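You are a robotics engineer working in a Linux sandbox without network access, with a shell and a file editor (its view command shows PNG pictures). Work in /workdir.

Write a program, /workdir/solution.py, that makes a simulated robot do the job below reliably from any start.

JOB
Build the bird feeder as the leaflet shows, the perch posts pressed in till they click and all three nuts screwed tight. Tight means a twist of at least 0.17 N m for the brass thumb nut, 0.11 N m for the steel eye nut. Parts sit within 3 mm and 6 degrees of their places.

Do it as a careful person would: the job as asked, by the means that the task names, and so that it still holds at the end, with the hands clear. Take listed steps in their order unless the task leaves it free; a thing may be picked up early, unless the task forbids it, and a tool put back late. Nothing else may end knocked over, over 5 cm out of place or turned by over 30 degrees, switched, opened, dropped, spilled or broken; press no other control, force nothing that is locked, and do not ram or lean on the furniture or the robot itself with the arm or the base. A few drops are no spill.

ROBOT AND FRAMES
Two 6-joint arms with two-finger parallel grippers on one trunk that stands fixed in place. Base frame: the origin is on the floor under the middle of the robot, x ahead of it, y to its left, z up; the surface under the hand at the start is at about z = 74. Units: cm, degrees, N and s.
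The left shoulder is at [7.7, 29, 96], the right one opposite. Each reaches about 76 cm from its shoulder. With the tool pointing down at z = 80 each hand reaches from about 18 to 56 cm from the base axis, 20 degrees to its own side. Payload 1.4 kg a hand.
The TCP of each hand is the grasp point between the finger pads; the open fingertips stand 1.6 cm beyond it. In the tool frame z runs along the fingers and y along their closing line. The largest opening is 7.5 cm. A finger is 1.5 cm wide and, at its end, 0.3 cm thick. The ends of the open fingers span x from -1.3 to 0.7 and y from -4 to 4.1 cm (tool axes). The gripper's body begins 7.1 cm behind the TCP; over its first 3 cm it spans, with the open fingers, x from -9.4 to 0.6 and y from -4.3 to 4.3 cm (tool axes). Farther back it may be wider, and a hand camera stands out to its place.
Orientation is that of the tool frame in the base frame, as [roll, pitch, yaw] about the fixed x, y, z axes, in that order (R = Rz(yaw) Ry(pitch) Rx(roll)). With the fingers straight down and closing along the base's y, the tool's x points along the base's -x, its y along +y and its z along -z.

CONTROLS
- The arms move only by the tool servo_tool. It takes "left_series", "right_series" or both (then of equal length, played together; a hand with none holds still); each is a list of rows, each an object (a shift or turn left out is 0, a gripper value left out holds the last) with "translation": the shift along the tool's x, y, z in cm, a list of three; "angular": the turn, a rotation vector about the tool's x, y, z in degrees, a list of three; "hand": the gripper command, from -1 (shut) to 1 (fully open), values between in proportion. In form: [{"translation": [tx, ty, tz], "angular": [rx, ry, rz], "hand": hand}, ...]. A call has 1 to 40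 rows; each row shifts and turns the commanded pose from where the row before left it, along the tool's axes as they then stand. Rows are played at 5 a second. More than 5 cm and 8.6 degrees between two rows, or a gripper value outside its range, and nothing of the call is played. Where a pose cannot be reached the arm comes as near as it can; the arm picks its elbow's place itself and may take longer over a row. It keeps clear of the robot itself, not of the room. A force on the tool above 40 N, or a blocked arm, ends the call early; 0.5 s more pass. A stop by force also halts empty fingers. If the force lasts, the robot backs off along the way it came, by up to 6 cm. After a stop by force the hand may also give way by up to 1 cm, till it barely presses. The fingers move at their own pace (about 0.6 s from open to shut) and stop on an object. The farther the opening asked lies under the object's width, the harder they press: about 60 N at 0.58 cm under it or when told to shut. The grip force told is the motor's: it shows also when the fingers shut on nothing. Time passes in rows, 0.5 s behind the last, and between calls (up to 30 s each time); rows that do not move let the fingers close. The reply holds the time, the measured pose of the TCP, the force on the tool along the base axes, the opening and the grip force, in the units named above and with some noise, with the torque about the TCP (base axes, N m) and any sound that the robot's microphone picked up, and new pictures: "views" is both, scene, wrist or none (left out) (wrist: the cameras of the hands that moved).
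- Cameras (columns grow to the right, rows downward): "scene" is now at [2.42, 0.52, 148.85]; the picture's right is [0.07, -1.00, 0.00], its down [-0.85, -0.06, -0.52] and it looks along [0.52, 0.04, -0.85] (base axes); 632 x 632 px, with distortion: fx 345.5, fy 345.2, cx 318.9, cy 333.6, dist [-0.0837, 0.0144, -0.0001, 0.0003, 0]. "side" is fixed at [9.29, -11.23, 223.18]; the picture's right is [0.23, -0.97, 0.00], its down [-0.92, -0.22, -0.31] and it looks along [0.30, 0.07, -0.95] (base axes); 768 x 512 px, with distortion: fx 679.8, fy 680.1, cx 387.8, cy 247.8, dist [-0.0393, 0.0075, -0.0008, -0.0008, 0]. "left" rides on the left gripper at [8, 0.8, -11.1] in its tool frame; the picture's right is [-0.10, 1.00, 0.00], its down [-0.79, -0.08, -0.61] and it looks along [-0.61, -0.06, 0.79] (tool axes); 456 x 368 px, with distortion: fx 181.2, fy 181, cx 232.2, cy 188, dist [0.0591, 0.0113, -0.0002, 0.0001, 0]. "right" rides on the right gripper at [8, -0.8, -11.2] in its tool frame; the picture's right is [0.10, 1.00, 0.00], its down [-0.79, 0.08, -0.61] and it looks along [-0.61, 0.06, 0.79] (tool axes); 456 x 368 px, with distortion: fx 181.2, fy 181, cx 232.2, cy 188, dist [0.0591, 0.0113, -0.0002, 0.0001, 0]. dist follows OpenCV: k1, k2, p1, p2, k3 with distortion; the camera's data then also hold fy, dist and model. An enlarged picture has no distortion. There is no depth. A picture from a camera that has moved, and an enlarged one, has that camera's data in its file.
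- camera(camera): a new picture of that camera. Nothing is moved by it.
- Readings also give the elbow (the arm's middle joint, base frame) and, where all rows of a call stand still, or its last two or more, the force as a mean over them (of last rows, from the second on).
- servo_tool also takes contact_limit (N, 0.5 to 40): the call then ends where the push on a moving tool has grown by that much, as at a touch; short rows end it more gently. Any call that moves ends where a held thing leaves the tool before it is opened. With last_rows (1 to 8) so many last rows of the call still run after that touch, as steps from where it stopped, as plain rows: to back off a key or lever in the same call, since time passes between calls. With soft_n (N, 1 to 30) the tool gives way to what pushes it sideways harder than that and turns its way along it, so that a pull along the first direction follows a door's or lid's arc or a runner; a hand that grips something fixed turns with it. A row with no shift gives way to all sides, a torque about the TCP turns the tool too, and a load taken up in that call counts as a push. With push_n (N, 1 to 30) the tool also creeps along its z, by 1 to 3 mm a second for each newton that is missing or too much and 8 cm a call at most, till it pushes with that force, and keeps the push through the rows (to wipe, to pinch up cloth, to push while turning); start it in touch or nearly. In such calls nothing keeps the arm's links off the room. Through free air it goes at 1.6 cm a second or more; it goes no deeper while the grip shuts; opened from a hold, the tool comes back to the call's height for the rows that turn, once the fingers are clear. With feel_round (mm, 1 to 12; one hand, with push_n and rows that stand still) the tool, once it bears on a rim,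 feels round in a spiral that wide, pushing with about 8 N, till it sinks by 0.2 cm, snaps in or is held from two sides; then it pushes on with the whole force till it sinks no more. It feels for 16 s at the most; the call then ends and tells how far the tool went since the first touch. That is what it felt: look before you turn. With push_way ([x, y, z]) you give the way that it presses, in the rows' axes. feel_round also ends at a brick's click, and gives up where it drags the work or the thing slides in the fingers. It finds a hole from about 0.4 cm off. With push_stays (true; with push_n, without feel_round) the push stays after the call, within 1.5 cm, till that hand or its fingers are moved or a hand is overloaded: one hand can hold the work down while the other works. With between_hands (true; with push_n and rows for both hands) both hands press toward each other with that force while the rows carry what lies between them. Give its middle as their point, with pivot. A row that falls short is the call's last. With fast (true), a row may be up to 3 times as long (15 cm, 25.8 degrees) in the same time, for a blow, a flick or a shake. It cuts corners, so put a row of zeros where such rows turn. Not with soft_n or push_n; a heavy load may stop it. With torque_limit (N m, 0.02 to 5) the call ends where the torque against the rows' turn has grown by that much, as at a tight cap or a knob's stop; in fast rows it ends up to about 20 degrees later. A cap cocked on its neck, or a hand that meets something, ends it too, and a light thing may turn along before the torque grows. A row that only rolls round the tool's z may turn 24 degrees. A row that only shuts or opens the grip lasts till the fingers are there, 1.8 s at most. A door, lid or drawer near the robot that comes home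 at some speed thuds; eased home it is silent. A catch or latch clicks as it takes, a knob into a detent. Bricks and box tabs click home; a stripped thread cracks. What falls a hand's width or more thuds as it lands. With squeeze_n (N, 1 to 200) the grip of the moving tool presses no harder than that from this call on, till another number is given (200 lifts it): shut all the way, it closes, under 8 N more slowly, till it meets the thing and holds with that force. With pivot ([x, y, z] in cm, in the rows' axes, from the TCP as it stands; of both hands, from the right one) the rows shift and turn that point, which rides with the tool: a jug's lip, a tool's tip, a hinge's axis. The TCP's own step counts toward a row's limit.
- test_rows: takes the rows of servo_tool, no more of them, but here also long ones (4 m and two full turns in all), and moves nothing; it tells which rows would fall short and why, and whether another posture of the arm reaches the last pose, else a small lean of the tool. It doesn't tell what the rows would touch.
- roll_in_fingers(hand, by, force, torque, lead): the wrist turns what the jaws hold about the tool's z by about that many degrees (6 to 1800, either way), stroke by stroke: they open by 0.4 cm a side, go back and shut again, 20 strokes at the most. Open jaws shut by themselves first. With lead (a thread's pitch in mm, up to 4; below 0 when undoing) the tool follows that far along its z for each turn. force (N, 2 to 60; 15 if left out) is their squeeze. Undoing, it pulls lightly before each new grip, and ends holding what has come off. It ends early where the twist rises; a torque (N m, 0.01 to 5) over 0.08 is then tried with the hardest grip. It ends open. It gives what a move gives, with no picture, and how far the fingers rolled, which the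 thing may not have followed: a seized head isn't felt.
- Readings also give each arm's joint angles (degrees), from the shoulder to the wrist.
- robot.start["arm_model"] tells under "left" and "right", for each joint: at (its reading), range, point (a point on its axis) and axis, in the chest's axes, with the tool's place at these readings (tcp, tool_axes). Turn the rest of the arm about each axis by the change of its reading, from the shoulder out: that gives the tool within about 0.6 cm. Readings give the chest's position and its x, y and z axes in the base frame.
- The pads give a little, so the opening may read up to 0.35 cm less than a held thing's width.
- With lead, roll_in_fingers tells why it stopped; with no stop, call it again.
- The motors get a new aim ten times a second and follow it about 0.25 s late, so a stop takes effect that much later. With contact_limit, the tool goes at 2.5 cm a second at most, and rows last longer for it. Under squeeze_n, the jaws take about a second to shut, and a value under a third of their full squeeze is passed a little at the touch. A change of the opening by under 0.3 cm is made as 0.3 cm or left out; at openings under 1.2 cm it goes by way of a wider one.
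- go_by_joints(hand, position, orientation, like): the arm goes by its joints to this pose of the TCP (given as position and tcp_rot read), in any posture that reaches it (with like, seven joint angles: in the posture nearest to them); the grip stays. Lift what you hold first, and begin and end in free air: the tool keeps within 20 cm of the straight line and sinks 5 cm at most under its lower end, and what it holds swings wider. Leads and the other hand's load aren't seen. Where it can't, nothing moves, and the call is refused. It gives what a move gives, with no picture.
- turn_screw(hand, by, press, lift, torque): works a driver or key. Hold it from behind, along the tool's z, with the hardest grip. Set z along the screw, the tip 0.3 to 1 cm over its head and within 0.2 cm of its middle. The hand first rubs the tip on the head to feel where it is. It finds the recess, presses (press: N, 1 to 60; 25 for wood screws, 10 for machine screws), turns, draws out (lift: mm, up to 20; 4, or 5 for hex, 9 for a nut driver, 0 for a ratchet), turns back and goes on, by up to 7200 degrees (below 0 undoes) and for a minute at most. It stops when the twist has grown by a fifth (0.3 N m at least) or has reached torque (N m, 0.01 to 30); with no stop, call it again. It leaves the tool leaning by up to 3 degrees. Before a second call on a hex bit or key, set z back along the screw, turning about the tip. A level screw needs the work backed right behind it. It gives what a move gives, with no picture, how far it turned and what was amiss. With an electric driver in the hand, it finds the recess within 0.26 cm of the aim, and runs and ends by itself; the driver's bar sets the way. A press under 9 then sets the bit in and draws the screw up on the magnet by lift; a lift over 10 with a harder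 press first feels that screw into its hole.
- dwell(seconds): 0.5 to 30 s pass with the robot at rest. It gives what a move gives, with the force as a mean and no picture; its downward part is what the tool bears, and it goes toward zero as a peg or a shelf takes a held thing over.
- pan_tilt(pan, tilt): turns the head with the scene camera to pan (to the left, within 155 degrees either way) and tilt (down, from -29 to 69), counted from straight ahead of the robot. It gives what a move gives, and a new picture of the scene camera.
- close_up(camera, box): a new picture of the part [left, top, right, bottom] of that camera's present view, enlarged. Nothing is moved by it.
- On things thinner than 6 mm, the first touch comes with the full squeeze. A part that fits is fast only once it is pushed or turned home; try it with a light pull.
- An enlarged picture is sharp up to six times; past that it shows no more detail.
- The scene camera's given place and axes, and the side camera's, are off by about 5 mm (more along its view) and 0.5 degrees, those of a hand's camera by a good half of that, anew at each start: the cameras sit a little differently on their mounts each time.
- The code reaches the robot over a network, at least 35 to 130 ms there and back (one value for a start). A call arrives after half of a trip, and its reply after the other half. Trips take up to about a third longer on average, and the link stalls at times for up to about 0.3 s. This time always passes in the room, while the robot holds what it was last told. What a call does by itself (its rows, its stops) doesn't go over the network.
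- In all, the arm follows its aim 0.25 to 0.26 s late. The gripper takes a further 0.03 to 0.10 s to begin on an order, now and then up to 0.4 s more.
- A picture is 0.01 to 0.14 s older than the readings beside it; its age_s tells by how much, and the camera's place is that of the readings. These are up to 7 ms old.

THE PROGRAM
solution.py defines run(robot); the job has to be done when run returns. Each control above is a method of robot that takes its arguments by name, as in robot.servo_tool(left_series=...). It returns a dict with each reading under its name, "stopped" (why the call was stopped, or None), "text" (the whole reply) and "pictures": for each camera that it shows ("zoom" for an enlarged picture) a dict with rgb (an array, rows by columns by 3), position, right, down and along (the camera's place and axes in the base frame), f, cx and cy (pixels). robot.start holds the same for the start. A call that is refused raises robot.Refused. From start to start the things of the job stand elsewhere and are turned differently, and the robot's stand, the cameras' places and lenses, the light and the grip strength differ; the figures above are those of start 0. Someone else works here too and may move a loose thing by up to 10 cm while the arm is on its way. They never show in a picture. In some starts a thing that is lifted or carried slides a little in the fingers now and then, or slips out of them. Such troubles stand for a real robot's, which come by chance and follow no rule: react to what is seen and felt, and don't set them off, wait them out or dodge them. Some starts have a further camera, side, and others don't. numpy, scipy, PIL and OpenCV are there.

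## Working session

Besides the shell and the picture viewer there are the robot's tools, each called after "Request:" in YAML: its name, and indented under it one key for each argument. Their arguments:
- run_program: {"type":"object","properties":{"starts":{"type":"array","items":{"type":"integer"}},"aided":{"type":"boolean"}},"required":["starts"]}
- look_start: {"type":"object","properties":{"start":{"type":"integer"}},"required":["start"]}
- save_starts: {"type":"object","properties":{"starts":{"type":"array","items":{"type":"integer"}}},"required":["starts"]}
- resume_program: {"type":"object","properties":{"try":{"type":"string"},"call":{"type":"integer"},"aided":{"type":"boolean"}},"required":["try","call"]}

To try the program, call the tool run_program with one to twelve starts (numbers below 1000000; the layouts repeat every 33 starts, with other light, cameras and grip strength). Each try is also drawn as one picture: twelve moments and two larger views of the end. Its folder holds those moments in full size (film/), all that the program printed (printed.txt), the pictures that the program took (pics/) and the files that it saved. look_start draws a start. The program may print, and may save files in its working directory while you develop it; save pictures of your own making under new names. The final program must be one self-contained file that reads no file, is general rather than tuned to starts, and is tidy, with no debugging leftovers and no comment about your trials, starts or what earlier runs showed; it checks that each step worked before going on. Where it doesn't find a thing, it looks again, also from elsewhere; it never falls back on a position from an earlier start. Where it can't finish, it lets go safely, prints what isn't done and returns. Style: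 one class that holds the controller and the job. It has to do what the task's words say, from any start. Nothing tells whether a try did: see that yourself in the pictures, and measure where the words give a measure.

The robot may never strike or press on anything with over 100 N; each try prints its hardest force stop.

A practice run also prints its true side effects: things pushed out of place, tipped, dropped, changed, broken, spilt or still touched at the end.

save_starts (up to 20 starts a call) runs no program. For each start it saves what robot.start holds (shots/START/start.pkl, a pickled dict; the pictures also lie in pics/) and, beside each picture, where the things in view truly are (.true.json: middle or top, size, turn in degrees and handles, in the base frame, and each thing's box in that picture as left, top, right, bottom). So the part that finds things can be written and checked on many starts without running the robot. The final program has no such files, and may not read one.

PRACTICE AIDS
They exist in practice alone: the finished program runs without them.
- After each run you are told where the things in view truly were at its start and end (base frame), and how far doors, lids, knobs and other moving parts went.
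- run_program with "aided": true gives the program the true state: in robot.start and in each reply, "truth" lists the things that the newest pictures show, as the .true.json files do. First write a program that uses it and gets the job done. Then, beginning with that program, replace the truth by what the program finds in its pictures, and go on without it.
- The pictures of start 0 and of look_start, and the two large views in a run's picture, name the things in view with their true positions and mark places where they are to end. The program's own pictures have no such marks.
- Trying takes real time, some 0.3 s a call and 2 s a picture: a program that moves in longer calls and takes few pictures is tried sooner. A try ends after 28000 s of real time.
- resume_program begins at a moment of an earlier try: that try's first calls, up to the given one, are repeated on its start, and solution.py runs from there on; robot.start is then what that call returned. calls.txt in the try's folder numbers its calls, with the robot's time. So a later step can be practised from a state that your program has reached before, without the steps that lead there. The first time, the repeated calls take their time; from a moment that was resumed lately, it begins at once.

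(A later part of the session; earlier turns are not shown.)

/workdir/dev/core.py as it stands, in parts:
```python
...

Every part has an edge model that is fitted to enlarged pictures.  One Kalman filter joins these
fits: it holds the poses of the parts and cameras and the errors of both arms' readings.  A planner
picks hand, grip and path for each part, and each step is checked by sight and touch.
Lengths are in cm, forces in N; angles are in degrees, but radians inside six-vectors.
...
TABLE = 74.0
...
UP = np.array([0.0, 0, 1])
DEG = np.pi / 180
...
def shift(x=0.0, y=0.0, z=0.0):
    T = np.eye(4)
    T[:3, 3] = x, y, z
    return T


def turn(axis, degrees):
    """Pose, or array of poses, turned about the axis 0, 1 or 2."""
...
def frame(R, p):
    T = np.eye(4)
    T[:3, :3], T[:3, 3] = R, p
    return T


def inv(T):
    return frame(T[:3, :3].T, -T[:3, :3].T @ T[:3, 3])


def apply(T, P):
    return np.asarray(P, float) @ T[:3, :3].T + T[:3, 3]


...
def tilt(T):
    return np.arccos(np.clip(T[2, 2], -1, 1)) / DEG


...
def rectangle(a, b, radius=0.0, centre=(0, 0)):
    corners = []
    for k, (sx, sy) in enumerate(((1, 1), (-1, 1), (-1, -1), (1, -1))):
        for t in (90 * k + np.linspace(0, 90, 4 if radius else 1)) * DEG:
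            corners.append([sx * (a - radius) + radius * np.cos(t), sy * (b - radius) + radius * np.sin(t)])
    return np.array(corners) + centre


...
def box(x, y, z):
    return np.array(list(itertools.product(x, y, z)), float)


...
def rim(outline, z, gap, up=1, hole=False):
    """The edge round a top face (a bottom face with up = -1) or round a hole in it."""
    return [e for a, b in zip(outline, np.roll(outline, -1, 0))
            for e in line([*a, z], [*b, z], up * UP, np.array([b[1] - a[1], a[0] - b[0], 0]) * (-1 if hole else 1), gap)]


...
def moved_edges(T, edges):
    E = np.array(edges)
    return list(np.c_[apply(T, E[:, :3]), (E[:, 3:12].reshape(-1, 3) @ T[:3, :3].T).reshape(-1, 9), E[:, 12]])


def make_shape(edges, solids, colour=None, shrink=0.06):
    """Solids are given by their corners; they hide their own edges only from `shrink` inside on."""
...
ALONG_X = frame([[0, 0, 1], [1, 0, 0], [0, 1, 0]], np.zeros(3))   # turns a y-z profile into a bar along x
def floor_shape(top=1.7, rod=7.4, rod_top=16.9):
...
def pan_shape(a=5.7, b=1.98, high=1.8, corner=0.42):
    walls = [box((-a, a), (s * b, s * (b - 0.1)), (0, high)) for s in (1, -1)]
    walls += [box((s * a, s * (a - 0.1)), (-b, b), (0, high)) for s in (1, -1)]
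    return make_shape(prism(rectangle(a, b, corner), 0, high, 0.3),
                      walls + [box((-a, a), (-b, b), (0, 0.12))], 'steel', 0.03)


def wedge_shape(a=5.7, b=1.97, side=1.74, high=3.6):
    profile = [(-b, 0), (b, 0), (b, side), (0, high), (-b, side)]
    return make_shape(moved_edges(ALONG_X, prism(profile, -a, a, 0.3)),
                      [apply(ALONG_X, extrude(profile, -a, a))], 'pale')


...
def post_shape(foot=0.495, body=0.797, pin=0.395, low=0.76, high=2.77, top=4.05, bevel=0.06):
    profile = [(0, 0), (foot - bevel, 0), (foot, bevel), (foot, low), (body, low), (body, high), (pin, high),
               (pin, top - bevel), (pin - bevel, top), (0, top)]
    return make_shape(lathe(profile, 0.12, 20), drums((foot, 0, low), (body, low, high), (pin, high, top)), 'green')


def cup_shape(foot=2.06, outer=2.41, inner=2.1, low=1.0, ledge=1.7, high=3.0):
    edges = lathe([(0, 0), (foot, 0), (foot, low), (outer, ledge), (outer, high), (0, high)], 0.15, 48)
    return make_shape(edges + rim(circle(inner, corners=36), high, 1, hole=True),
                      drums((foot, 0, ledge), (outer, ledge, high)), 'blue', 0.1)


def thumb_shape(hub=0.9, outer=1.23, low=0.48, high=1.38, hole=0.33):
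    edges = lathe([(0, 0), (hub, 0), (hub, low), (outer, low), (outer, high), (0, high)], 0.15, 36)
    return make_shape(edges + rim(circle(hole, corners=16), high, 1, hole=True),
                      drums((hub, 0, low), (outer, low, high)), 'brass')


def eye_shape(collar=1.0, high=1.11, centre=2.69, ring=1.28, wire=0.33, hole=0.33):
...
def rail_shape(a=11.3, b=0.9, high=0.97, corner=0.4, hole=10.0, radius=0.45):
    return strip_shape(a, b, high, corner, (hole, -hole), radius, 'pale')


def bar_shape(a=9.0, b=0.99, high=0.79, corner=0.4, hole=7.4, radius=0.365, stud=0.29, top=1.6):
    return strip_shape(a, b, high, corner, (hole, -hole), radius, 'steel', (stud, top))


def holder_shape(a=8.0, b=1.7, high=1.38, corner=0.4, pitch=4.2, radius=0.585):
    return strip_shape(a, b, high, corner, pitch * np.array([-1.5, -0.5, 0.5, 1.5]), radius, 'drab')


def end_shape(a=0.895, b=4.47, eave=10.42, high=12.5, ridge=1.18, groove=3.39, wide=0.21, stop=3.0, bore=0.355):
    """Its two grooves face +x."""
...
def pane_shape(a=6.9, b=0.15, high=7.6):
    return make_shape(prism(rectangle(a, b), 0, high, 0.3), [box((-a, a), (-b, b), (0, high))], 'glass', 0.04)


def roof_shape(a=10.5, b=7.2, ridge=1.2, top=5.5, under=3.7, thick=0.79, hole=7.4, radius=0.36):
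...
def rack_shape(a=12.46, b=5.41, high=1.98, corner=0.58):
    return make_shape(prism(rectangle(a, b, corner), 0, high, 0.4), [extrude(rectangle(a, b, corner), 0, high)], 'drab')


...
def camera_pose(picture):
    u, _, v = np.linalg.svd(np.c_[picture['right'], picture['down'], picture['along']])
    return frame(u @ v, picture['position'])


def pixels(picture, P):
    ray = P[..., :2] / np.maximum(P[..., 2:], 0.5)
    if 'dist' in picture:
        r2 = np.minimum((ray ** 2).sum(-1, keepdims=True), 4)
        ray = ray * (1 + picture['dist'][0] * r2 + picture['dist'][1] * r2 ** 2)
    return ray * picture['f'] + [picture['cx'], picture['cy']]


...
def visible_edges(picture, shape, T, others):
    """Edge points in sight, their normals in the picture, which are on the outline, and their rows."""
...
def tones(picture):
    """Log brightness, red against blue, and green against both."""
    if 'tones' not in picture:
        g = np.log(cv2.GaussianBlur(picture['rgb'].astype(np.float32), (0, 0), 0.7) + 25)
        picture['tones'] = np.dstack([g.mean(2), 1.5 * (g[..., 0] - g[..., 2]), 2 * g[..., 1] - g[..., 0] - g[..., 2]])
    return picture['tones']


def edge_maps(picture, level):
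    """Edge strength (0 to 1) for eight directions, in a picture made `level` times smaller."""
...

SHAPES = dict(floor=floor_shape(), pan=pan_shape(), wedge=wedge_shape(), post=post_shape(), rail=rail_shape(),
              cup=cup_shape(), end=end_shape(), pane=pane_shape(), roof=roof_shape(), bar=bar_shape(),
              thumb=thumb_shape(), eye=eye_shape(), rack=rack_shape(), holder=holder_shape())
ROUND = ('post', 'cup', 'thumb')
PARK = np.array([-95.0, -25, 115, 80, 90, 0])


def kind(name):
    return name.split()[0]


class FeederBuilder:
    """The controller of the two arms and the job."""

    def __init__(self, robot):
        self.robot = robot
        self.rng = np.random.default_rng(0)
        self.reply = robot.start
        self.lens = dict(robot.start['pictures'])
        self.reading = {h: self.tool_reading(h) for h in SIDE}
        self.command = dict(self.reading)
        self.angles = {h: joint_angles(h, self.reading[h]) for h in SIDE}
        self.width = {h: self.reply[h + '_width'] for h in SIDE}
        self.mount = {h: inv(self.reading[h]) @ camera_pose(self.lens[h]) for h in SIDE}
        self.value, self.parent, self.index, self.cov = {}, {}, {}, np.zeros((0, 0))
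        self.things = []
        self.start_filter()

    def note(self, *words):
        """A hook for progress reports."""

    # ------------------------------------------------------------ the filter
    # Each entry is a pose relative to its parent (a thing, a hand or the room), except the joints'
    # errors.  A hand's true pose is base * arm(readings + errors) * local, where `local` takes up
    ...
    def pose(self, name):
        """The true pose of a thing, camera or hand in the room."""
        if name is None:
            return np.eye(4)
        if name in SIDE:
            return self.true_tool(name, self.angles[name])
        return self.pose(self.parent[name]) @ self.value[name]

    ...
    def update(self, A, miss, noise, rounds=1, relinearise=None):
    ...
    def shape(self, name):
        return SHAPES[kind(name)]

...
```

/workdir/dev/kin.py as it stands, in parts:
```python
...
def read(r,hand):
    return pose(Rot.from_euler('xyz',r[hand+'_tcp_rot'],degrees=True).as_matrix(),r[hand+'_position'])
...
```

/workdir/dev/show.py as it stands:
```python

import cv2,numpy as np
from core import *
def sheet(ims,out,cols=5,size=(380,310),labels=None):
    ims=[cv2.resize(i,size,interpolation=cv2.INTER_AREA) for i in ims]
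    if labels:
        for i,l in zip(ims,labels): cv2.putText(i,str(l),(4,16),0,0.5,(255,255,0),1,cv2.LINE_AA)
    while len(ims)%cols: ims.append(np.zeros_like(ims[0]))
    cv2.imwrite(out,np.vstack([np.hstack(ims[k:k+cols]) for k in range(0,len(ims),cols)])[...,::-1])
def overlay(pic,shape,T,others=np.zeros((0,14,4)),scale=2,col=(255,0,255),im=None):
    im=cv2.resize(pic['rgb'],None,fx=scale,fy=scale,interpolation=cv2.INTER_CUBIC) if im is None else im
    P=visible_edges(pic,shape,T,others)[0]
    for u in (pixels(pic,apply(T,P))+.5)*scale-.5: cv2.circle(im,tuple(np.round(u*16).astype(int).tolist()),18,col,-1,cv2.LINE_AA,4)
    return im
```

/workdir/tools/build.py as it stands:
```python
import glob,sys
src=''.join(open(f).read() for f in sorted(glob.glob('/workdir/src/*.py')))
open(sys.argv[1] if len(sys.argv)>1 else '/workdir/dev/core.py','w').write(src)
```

View /workdir/tmp/a.png

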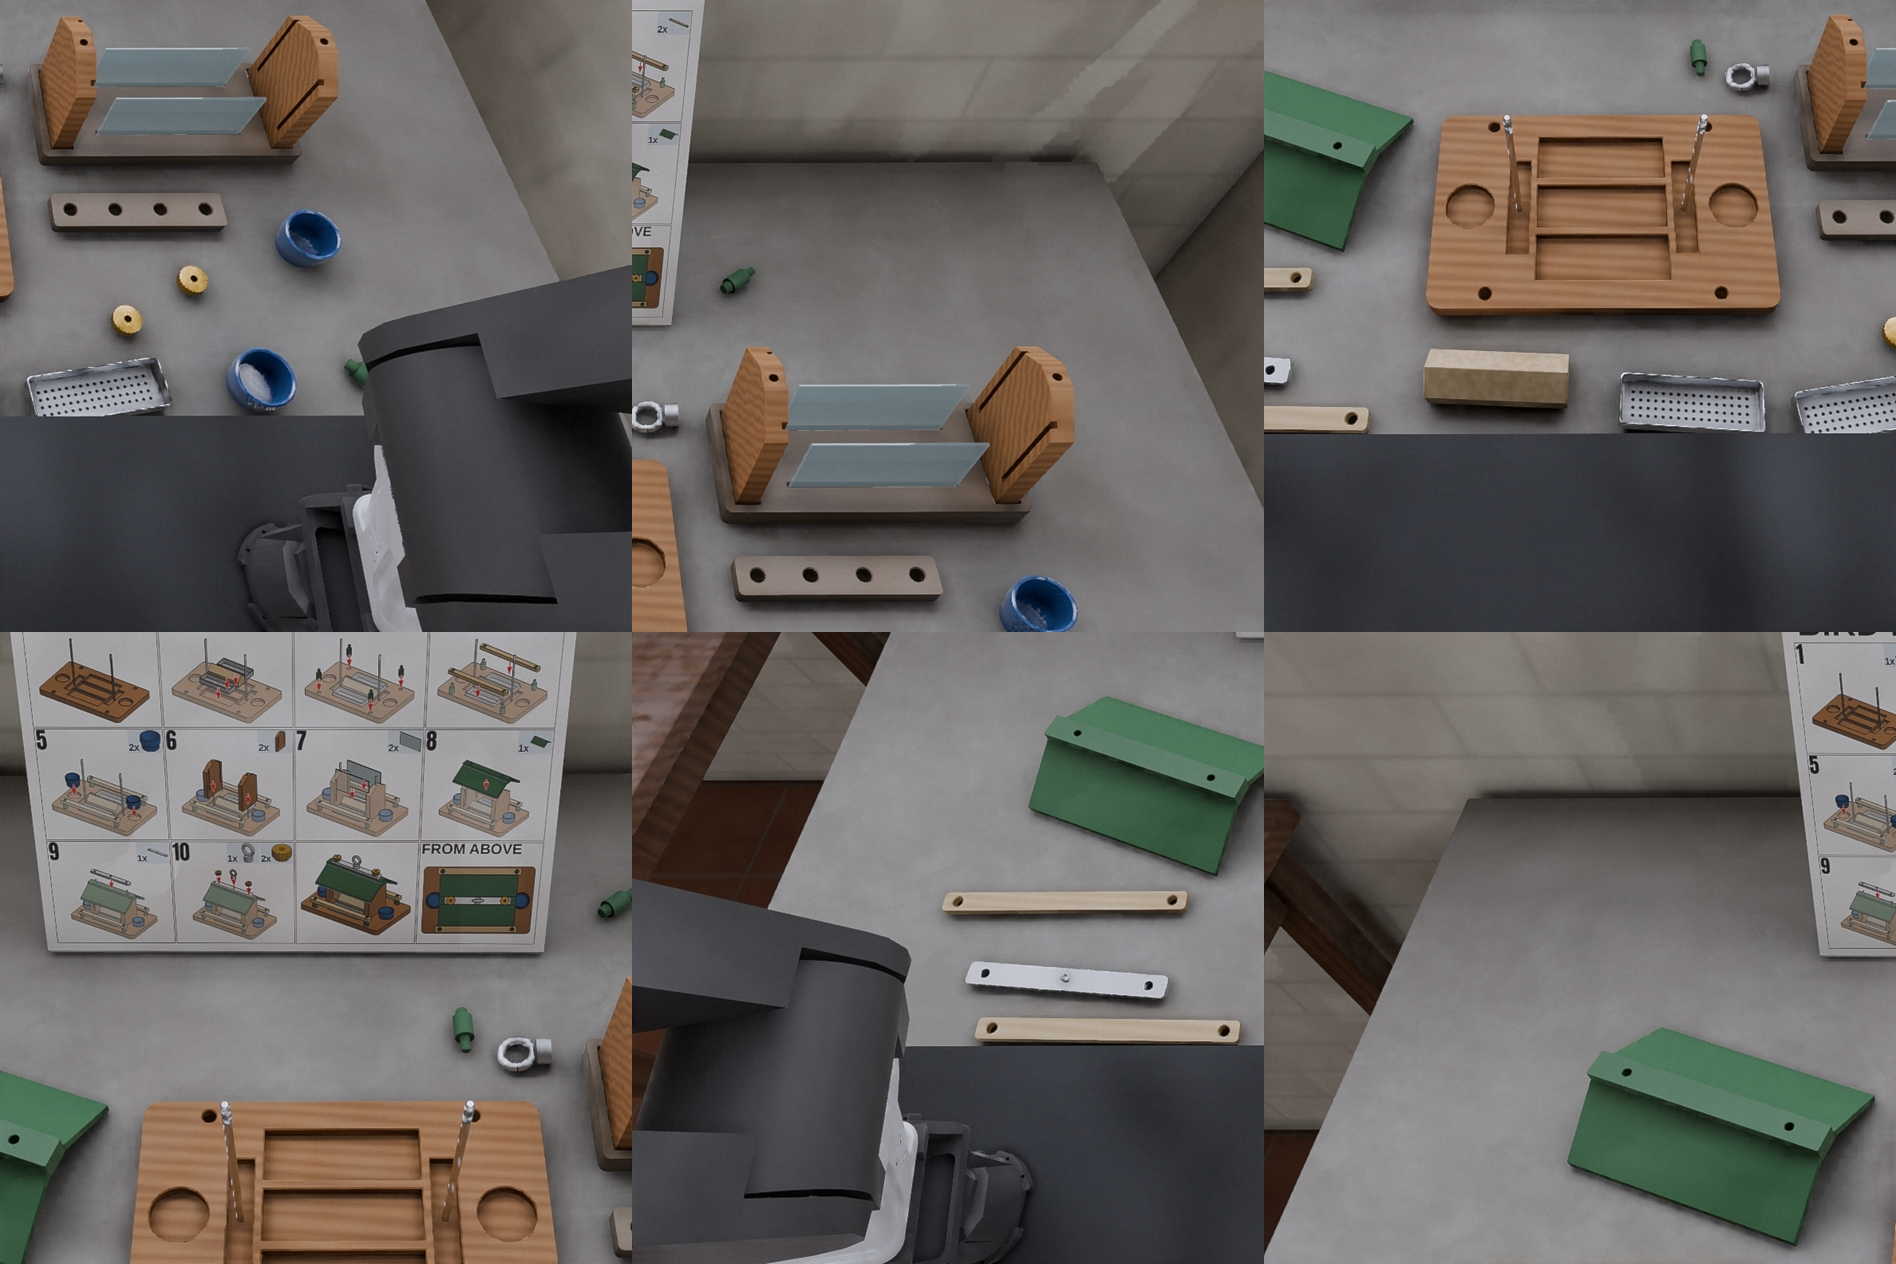

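View /workdir/tmp/b.png

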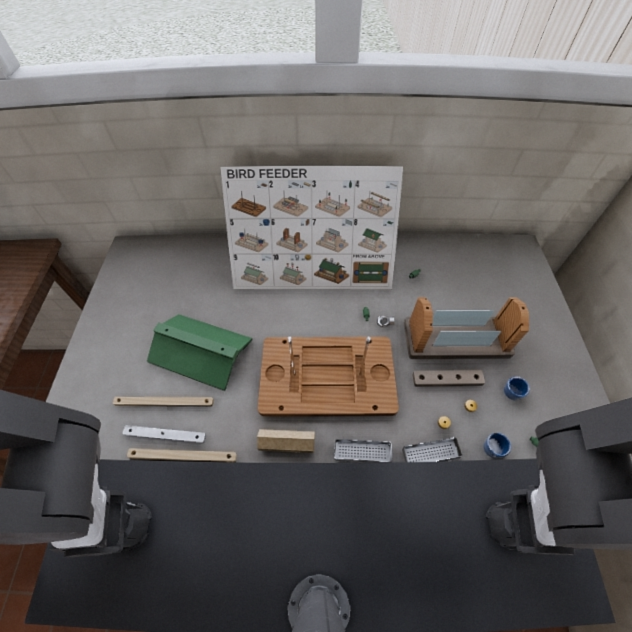

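```bash
cd /workdir && python3 - <<'E'
import re
s=open('src/10_shapes.py').read()
s+='''

def leaflet_shape(a=21.1, slant=30.3, lean=32):
    """The leaflet on its stand; it faces -x and its lower edge lies on the y axis."""
    sheet = turn(1, lean) @ ALONG_X
    edges = rim(rectangle(a, slant / 2, 0, (0, slant / 2)), 0, 0.6, -1)
    corners = apply(sheet, box((-a, a), (0, slant), (0,)))
    return make_shape(moved_edges(sheet, edges), [np.vstack([corners, corners * [1, 1, 0]])], 'paper', 0.3)


def rest_poses(shape, is_round):
    """The ways in which a thing can lie on a table at z = 0, its middle over the origin; the upright one first."""
    points = shape['corners'] - shape['middle']
    H, rests = ConvexHull(points), {}
    for e in H.equations:
        key = tuple(np.round(e[2:3] if is_round else [abs(e[0]), abs(e[1]), e[2]], 1))
        on_face = points[np.abs(points @ e[:3] + e[3]) < 0.02]
        R = Rotation.align_vectors([-UP], [e[:3] + 1e-9])[0].as_matrix()
        foot = (on_face @ R.T)[:, :2].astype(np.float32)
        if key not in rests and cv2.pointPolygonTest(cv2.convexHull(foot), (0.0, 0.0), True) > -0.1 * e[3]:
            rests[key] = shift(0, 0, -e[3]) @ frame(R, np.zeros(3)) @ shift(*-shape['middle'])
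    return sorted(rests.values(), key=tilt)
'''
open('src/10_shapes.py','w').write(s)
s=open('src/30_class.py').read()
s=s.replace("holder=holder_shape())","holder=holder_shape(),\n              leaflet=leaflet_shape())")
open('src/30_class.py','w').write(s)
E
python3 tools/build.py && cd dev && python3 - <<'E'
from core import *
import warnings; warnings.simplefilter('ignore')
for k,s in SHAPES.items():
    print(k,[(round(tilt(T)),np.round(T[2,:3],2).tolist(),round(apply(T,s['middle'])[2],2)) for T in rest_poses(s,k in ROUND)])
E
```

```text
floor [(0, [-0.0, -0.0, 1.0], np.float64(8.45)), (116, [-0.9, -0.0, -0.43], np.float64(10.63)), (121, [-0.0, 0.86, -0.52], np.float64(4.65))]
pan [(0, [-0.0, -0.0, 1.0], np.float64(0.9)), (90, [-0.0, -1.0, -0.0], np.float64(1.98)), (90, [-1.0, -0.0, -0.0], np.float64(5.7)), (180, [-0.0, -0.0, -1.0], np.float64(0.9))]
wedge [(0, [-0.0, -0.0, 1.0], np.float64(1.8)), (90, [1.0, -0.0, -0.0], np.float64(5.7)), (137, [-0.0, -0.69, -0.73], np.float64(1.31))]
post [(0, [-0.0, -0.0, 1.0], np.float64(2.02)), (90, [-0.97, 0.26, -0.0], np.float64(0.77)), (180, [-0.0, -0.0, -1.0], np.float64(2.03))]
rail [(0, [-0.0, -0.0, 1.0], np.float64(0.48)), (90, [-0.0, -1.0, -0.0], np.float64(0.9)), (180, [-0.0, -0.0, -1.0], np.float64(0.48))]
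cup [(0, [-0.0, -0.0, 1.0], np.float64(1.5)), (79, [0.25, 0.95, 0.2], np.float64(2.24)), (180, [-0.0, -0.0, -1.0], np.float64(1.5))]
end [(0, [-0.0, -0.0, 1.0], np.float64(6.25)), (90, [-0.0, -1.0, -0.0], np.float64(4.47)), (90, [1.0, -0.0, -0.0], np.float64(0.9)), (148, [-0.0, -0.53, -0.85], np.float64(5.91)), (180, [-0.0, -0.0, -1.0], np.float64(6.25))]
pane [(90, [-0.0, 1.0, -0.0], np.float64(0.15))]
roof [(0, [-0.0, -0.0, 1.0], np.float64(2.75)), (90, [1.0, -0.0, -0.0], np.float64(10.5)), (142, [-0.0, -0.62, -0.79], np.float64(2.9)), (180, [-0.0, -0.0, -1.0], np.float64(2.75))]
bar [(0, [-0.0, -0.0, 1.0], np.float64(0.8)), (131, [-0.0, -0.76, -0.65], np.float64(0.74)), (180, [-0.0, -0.0, -1.0], np.float64(0.8))]
thumb [(0, [-0.0, -0.0, 1.0], np.float64(0.69)), (90, [0.71, 0.71, -0.0], np.float64(1.19)), (180, [-0.0, -0.0, -1.0], np.float64(0.69))]
eye [(0, [-0.0, -0.0, 1.0], np.float64(2.15))]
rack [(0, [-0.0, -0.0, 1.0], np.float64(0.99)), (90, [-0.0, -1.0, -0.0], np.float64(5.41)), (180, [-0.0, -0.0, -1.0], np.float64(0.99))]
holder [(0, [-0.0, -0.0, 1.0], np.float64(0.69)), (90, [-0.0, -1.0, -0.0], np.float64(1.7)), (180, [-0.0, -0.0, -1.0], np.float64(0.69))]
leaflet [(0, [-0.0, -0.0, 1.0], np.float64(12.85)), (90, [-1.0, -0.0, -0.0], np.float64(8.03)), (122, [0.85, -0.0, -0.53], np.float64(0.0))]
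```

```bash
cd /workdir && python3 - <<'E'
s=open('src/10_shapes.py').read()
s=s[:s.index('\n\ndef rest_poses')]
s+='''

SHAPES = dict(floor=floor_shape(), pan=pan_shape(), wedge=wedge_shape(), post=post_shape(), rail=rail_shape(),
              cup=cup_shape(), end=end_shape(), pane=pane_shape(), roof=roof_shape(), bar=bar_shape(),
              thumb=thumb_shape(), eye=eye_shape(), rack=rack_shape(), holder=holder_shape(), leaflet=leaflet_shape())
ROUND = ('post', 'cup', 'thumb')

# The ways in which a kind can rest, as turns about its x and y; the first is how it is laid out.
RESTS = dict(pan=[(0, 0), (180, 0), (90, 0)], wedge=[(0, 0), (137, 0), (90, 0)], post=[(90, 0), (0, 0), (180, 0)],
             rail=[(0, 0), (90, 0)], cup=[(0, 0), (180, 0), (90, 0)], pane=[(0, 0), (90, 0)],
             end=[(0, 0), (0, 90), (0, -90), (90, 0)], roof=[(0, 0), (142, 0)], bar=[(0, 0), (131, 0), (90, 0)],
             thumb=[(0, 0), (180, 0), (90, 0)], eye=[(101, 0), (0, 0)])

# Mean and spread of each material's tones, counted from the table's.
COLOURS = dict(wood=((-0.15, 0.85, 0.0), (0.45, 0.25, 0.11)), pale=((0.15, 0.33, 0.05), (0.35, 0.13, 0.07)),
               brass=((0.1, 0.9, 0.28), (0.5, 0.35, 0.13)), drab=((-0.2, 0.2, 0.0), (0.3, 0.1, 0.06)),
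               green=((-0.4, -0.1, 0.48), (0.45, 0.16, 0.2)), blue=((-0.5, -0.9, 0.0), (0.5, 0.35, 0.15)),
               glass=((0.0, -0.22, 0.07), (0.4, 0.14, 0.07)), steel=((0.15, -0.1, 0.0), (0.6, 0.13, 0.07)),
               paper=((0.2, -0.05, 0.0), (0.4, 0.15, 0.08)))


def kind(name):
    return name.split()[0]


def rests(name):
    """The poses of a thing that rests on z = 0 with its middle over the origin."""
    shape, poses = SHAPES[kind(name)], []
    for roll, pitch in RESTS.get(kind(name), [(0, 0)]):
        T = turn(1, pitch) @ turn(0, roll) @ shift(*-shape['middle'])
        poses.append(shift(0, 0, -apply(T, shape['corners'])[:, 2].min()) @ T)
    return poses
'''
open('src/10_shapes.py','w').write(s)
s=open('src/30_class.py').read()
s='\nPARK = np.array([-120.0, 0, 125, 50, 90, 0])\n\n\n'+s[s.index('class FeederBuilder'):]
open('src/30_class.py','w').write(s)
E
cat > src/25_find.py <<'E'


# ---------------------------------------------------------------- finding shapes in pictures

def mosaic(tiles):
    """Joins enlarged pictures that were taken from one place."""
    f = min(tile['f'] for tile in tiles)
    low = np.min([-np.array([t['cx'], t['cy']]) * f / t['f'] for t in tiles], 0)
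    high = np.max([(t['rgb'].shape[1::-1] - np.array([t['cx'], t['cy']])) * f / t['f'] for t in tiles], 0)
    size = tuple(int(n) for n in high - low)
    rgb = np.zeros(size[::-1] + (3,), np.uint8)
    for border in (cv2.BORDER_REPLICATE, cv2.BORDER_TRANSPARENT):
        for t in tiles:
            k = f / t['f']
            M = np.array([[k, 0, -k * t['cx'] - low[0]], [0, k, -k * t['cy'] - low[1]]])
            cv2.warpAffine(t['rgb'], M, size, rgb, cv2.INTER_LINEAR, border)
    return dict(rgb=rgb, f=f, cx=-low[0], cy=-low[1], camera=tiles[0]['camera'])


def ground(picture, view, uv, z):
    """Where the rays of some pixels meet a level plane; `view` is the camera's pose."""
    uv = np.asarray(uv, float)
    ray = np.concatenate([(uv - [picture['cx'], picture['cy']]) / picture['f'], np.ones(uv.shape[:-1] + (1,))], -1)
    ray = ray @ view[:3, :3].T
    return view[:3, 3] + ray * (z - view[2, 3]) / np.minimum(ray[..., 2:], -1e-3)


def likeness(relative_tones, colour):
    mean, deviation = np.array(COLOURS[colour], np.float32)
    return np.exp(-0.125 * (((relative_tones - mean) / deviation) ** 2).sum(-1) ** 2)


def blot(mask, picture, P, value=0, grow=0):
    """Paints the outline of some points (camera frame) into a mask."""
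    if (P[:, 2] > 1).any():
        outline = cv2.convexHull(np.clip(pixels(picture, P), -9000, 9000).astype(np.int32))
        cv2.fillConvexPoly(mask, outline, value)
        cv2.polylines(mask, [outline], True, value, 1 + 2 * int(grow))


def patches(mask, join):
    """Area and box (left, top, right, bottom) of a mask's patches, the largest first."""
    joined = cv2.dilate(mask.astype(np.uint8), np.ones((2 * join + 1,) * 2, np.uint8))
    count, labels, stats, _ = cv2.connectedComponentsWithStats(joined)
    areas = np.bincount(labels[mask], minlength=count)
    return [(areas[k], np.r_[stats[k, :2], stats[k, :2] + stats[k, 2:4]]) for k in 1 + np.argsort(-areas[1:])]


def match_shape(picture, view, shape, rest_poses, window, like, free):
    """Tries a shape at all headings and places in a window.  Gives (score, pose in the room), the best first."""
    middle = ground(picture, view, (window[:2] + window[2:]) / 2, TABLE + apply(rest_poses[0], shape['middle'])[2])
    scale = picture['f'] / apply(inv(view), middle)[2]
    radius = scale * np.linalg.norm(shape['size']) / 2
    level = int(np.clip(2 ** np.round(np.log2(radius ** 0.5 / 2.6)), 1, 8))
    pad = int(1.5 * radius / level) + 3
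    low, high = (window[:2] // level).astype(int), (window[2:] // level).astype(int) + 1

    def cut(image, outside):
        image = np.pad(image[max(low[1] - pad, 0):high[1] + pad, max(low[0] - pad, 0):high[0] + pad],
                       [(max(pad - low[1], 0), 2 * pad), (max(pad - low[0], 0), 2 * pad)], constant_values=outside)
        return np.lib.stride_tricks.sliding_window_view(image, (high - low)[::-1])

    def small(image):
        return cv2.resize(image.astype(np.float32), None, fx=1 / level, fy=1 / level, interpolation=cv2.INTER_AREA)

    known = small(free)
    edges = [cut(m * known + 0.2 * (1 - known), 0.2) for m in edge_maps(picture, level)]
    colour = cut(small(like) * known + 0.4 * (1 - known), 0.4)
    centre, found = pixels(picture, apply(inv(view), middle)), []
    for rest in rest_poses:
        upright = np.hypot(*rest[2, :2]) < 0.01
        span = 1 if upright and shape['round'] else 180 if upright and shape['twofold'] else 360
        for yaw in np.linspace(0, span, int(np.ceil(span * DEG * radius / (2.0 * level))), endpoint=False):
            T = shift(middle[0], middle[1], TABLE) @ turn(2, yaw) @ rest
            P, normals, outline, _ = visible_edges(dict(picture, rgb=ENDLESS, cx=4000, cy=4000), shape,
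                                                   inv(view) @ T, np.zeros((0, 14, 4)))
            some = np.unique(np.linspace(0, len(P) - 1, 110).astype(int))
            at = (pixels(picture, apply(inv(view) @ T, P[some])) - centre) / level + pad
            normals, outline = normals[some], outline[some]
            ways = np.round(np.arctan2(normals[:, 1], normals[:, 0]) * 8 / np.pi).astype(int) % 8
            score = sum(edges[w][v, u] for w, (u, v) in zip(ways, np.clip(np.round(at), 0, 2 * pad).astype(int))) / len(some)
            for side, weight in ((-1.3, 0.35), (1.8, -0.2)):
                beside = np.clip(np.round(at + side * normals)[outline][::2], 0, 2 * pad).astype(int)
                score += weight * sum(colour[v, u] for u, v in beside) / len(beside)
            best = np.unravel_index(score.argmax(), score.shape)
            place = ground(picture, view, (low + best[::-1] + 0.5) * level - 0.5, middle[2])
            found.append((score[best], shift(*(place - middle)) @ T))
    return sorted(found, key=lambda f: -f[0])
E
python3 - <<'E'
s=open('/workdir/src/25_find.py').read()
s=s.replace("def mosaic(tiles):","ENDLESS = np.broadcast_to(0, (8000, 8000, 3))\n\n\ndef mosaic(tiles):",1).replace("pictures\n\nENDLESS","pictures\n\nENDLESS")
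open('/workdir/src/25_find.py','w').write(s)
s=open('/workdir/src/10_shapes.py').read()
s=s.replace("ROUND = ('post', 'cup', 'thumb')\n","""ROUND = ('post', 'cup', 'thumb')
for _kind, _shape in SHAPES.items():
    _shape.update(round=_kind in ROUND, twofold=_kind not in ('end', 'leaflet'))
""")
open('/workdir/src/10_shapes.py','w').write(s)
E
python3 tools/build.py; cat > tmp/det1.py <<'E'
import sys,pickle,time; sys.path.insert(0,'/workdir/dev')
from core import *
from show import *
ims=[]
for st in map(int,sys.argv[1:]):
    L=pickle.load(open(f'/workdir/runs/005_start{st}/log.pkl','rb'))
    tiles=[dict(e['pic'],camera='scene') for e in L[1:7]]
    M=mosaic(tiles); view=camera_pose(tiles[0])
    t=tones(M); h,w=t.shape[:2]
    G=ground(M,view,np.dstack(np.meshgrid(np.arange(w),np.arange(h))),TABLE)
    on=(G[...,0]>20)&(G[...,0]<70)&(abs(G[...,1])<45)
    ref=np.median(t[on],0); print(ref,M['rgb'].shape)
    rel=t-ref
    busy=cv2.resize(edge_maps(M,2).max(0),(w,h))
    pal=dict(wood=(200,110,40),pale=(255,230,160),brass=(255,255,0),drab=(120,90,80),green=(0,200,0),blue=(0,0,255),glass=(0,255,255))
    lk=np.array([likeness(rel,c) for c in pal]); im=np.array(list(pal.values()),np.uint8)[lk.argmax(0)]*(lk.max(0)>0.5)[...,None]
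    im[(lk.max(0)<=0.5)&(busy>0.3)]=(255,255,255)
    ims.append(im.astype(np.uint8)); ims.append(M['rgb'])
sheet(ims,'/workdir/tmp/a.png',2,(900,550))
E
python3 tmp/det1.py 3 5 8
```

```text
[ 4.968217    0.01748121 -0.01659489] (893, 1590, 3)
[ 4.726639    0.14948559 -0.00595999] (880, 1597, 3)
[4.9768944  0.01973748 0.02938986] (880, 1599, 3)
```

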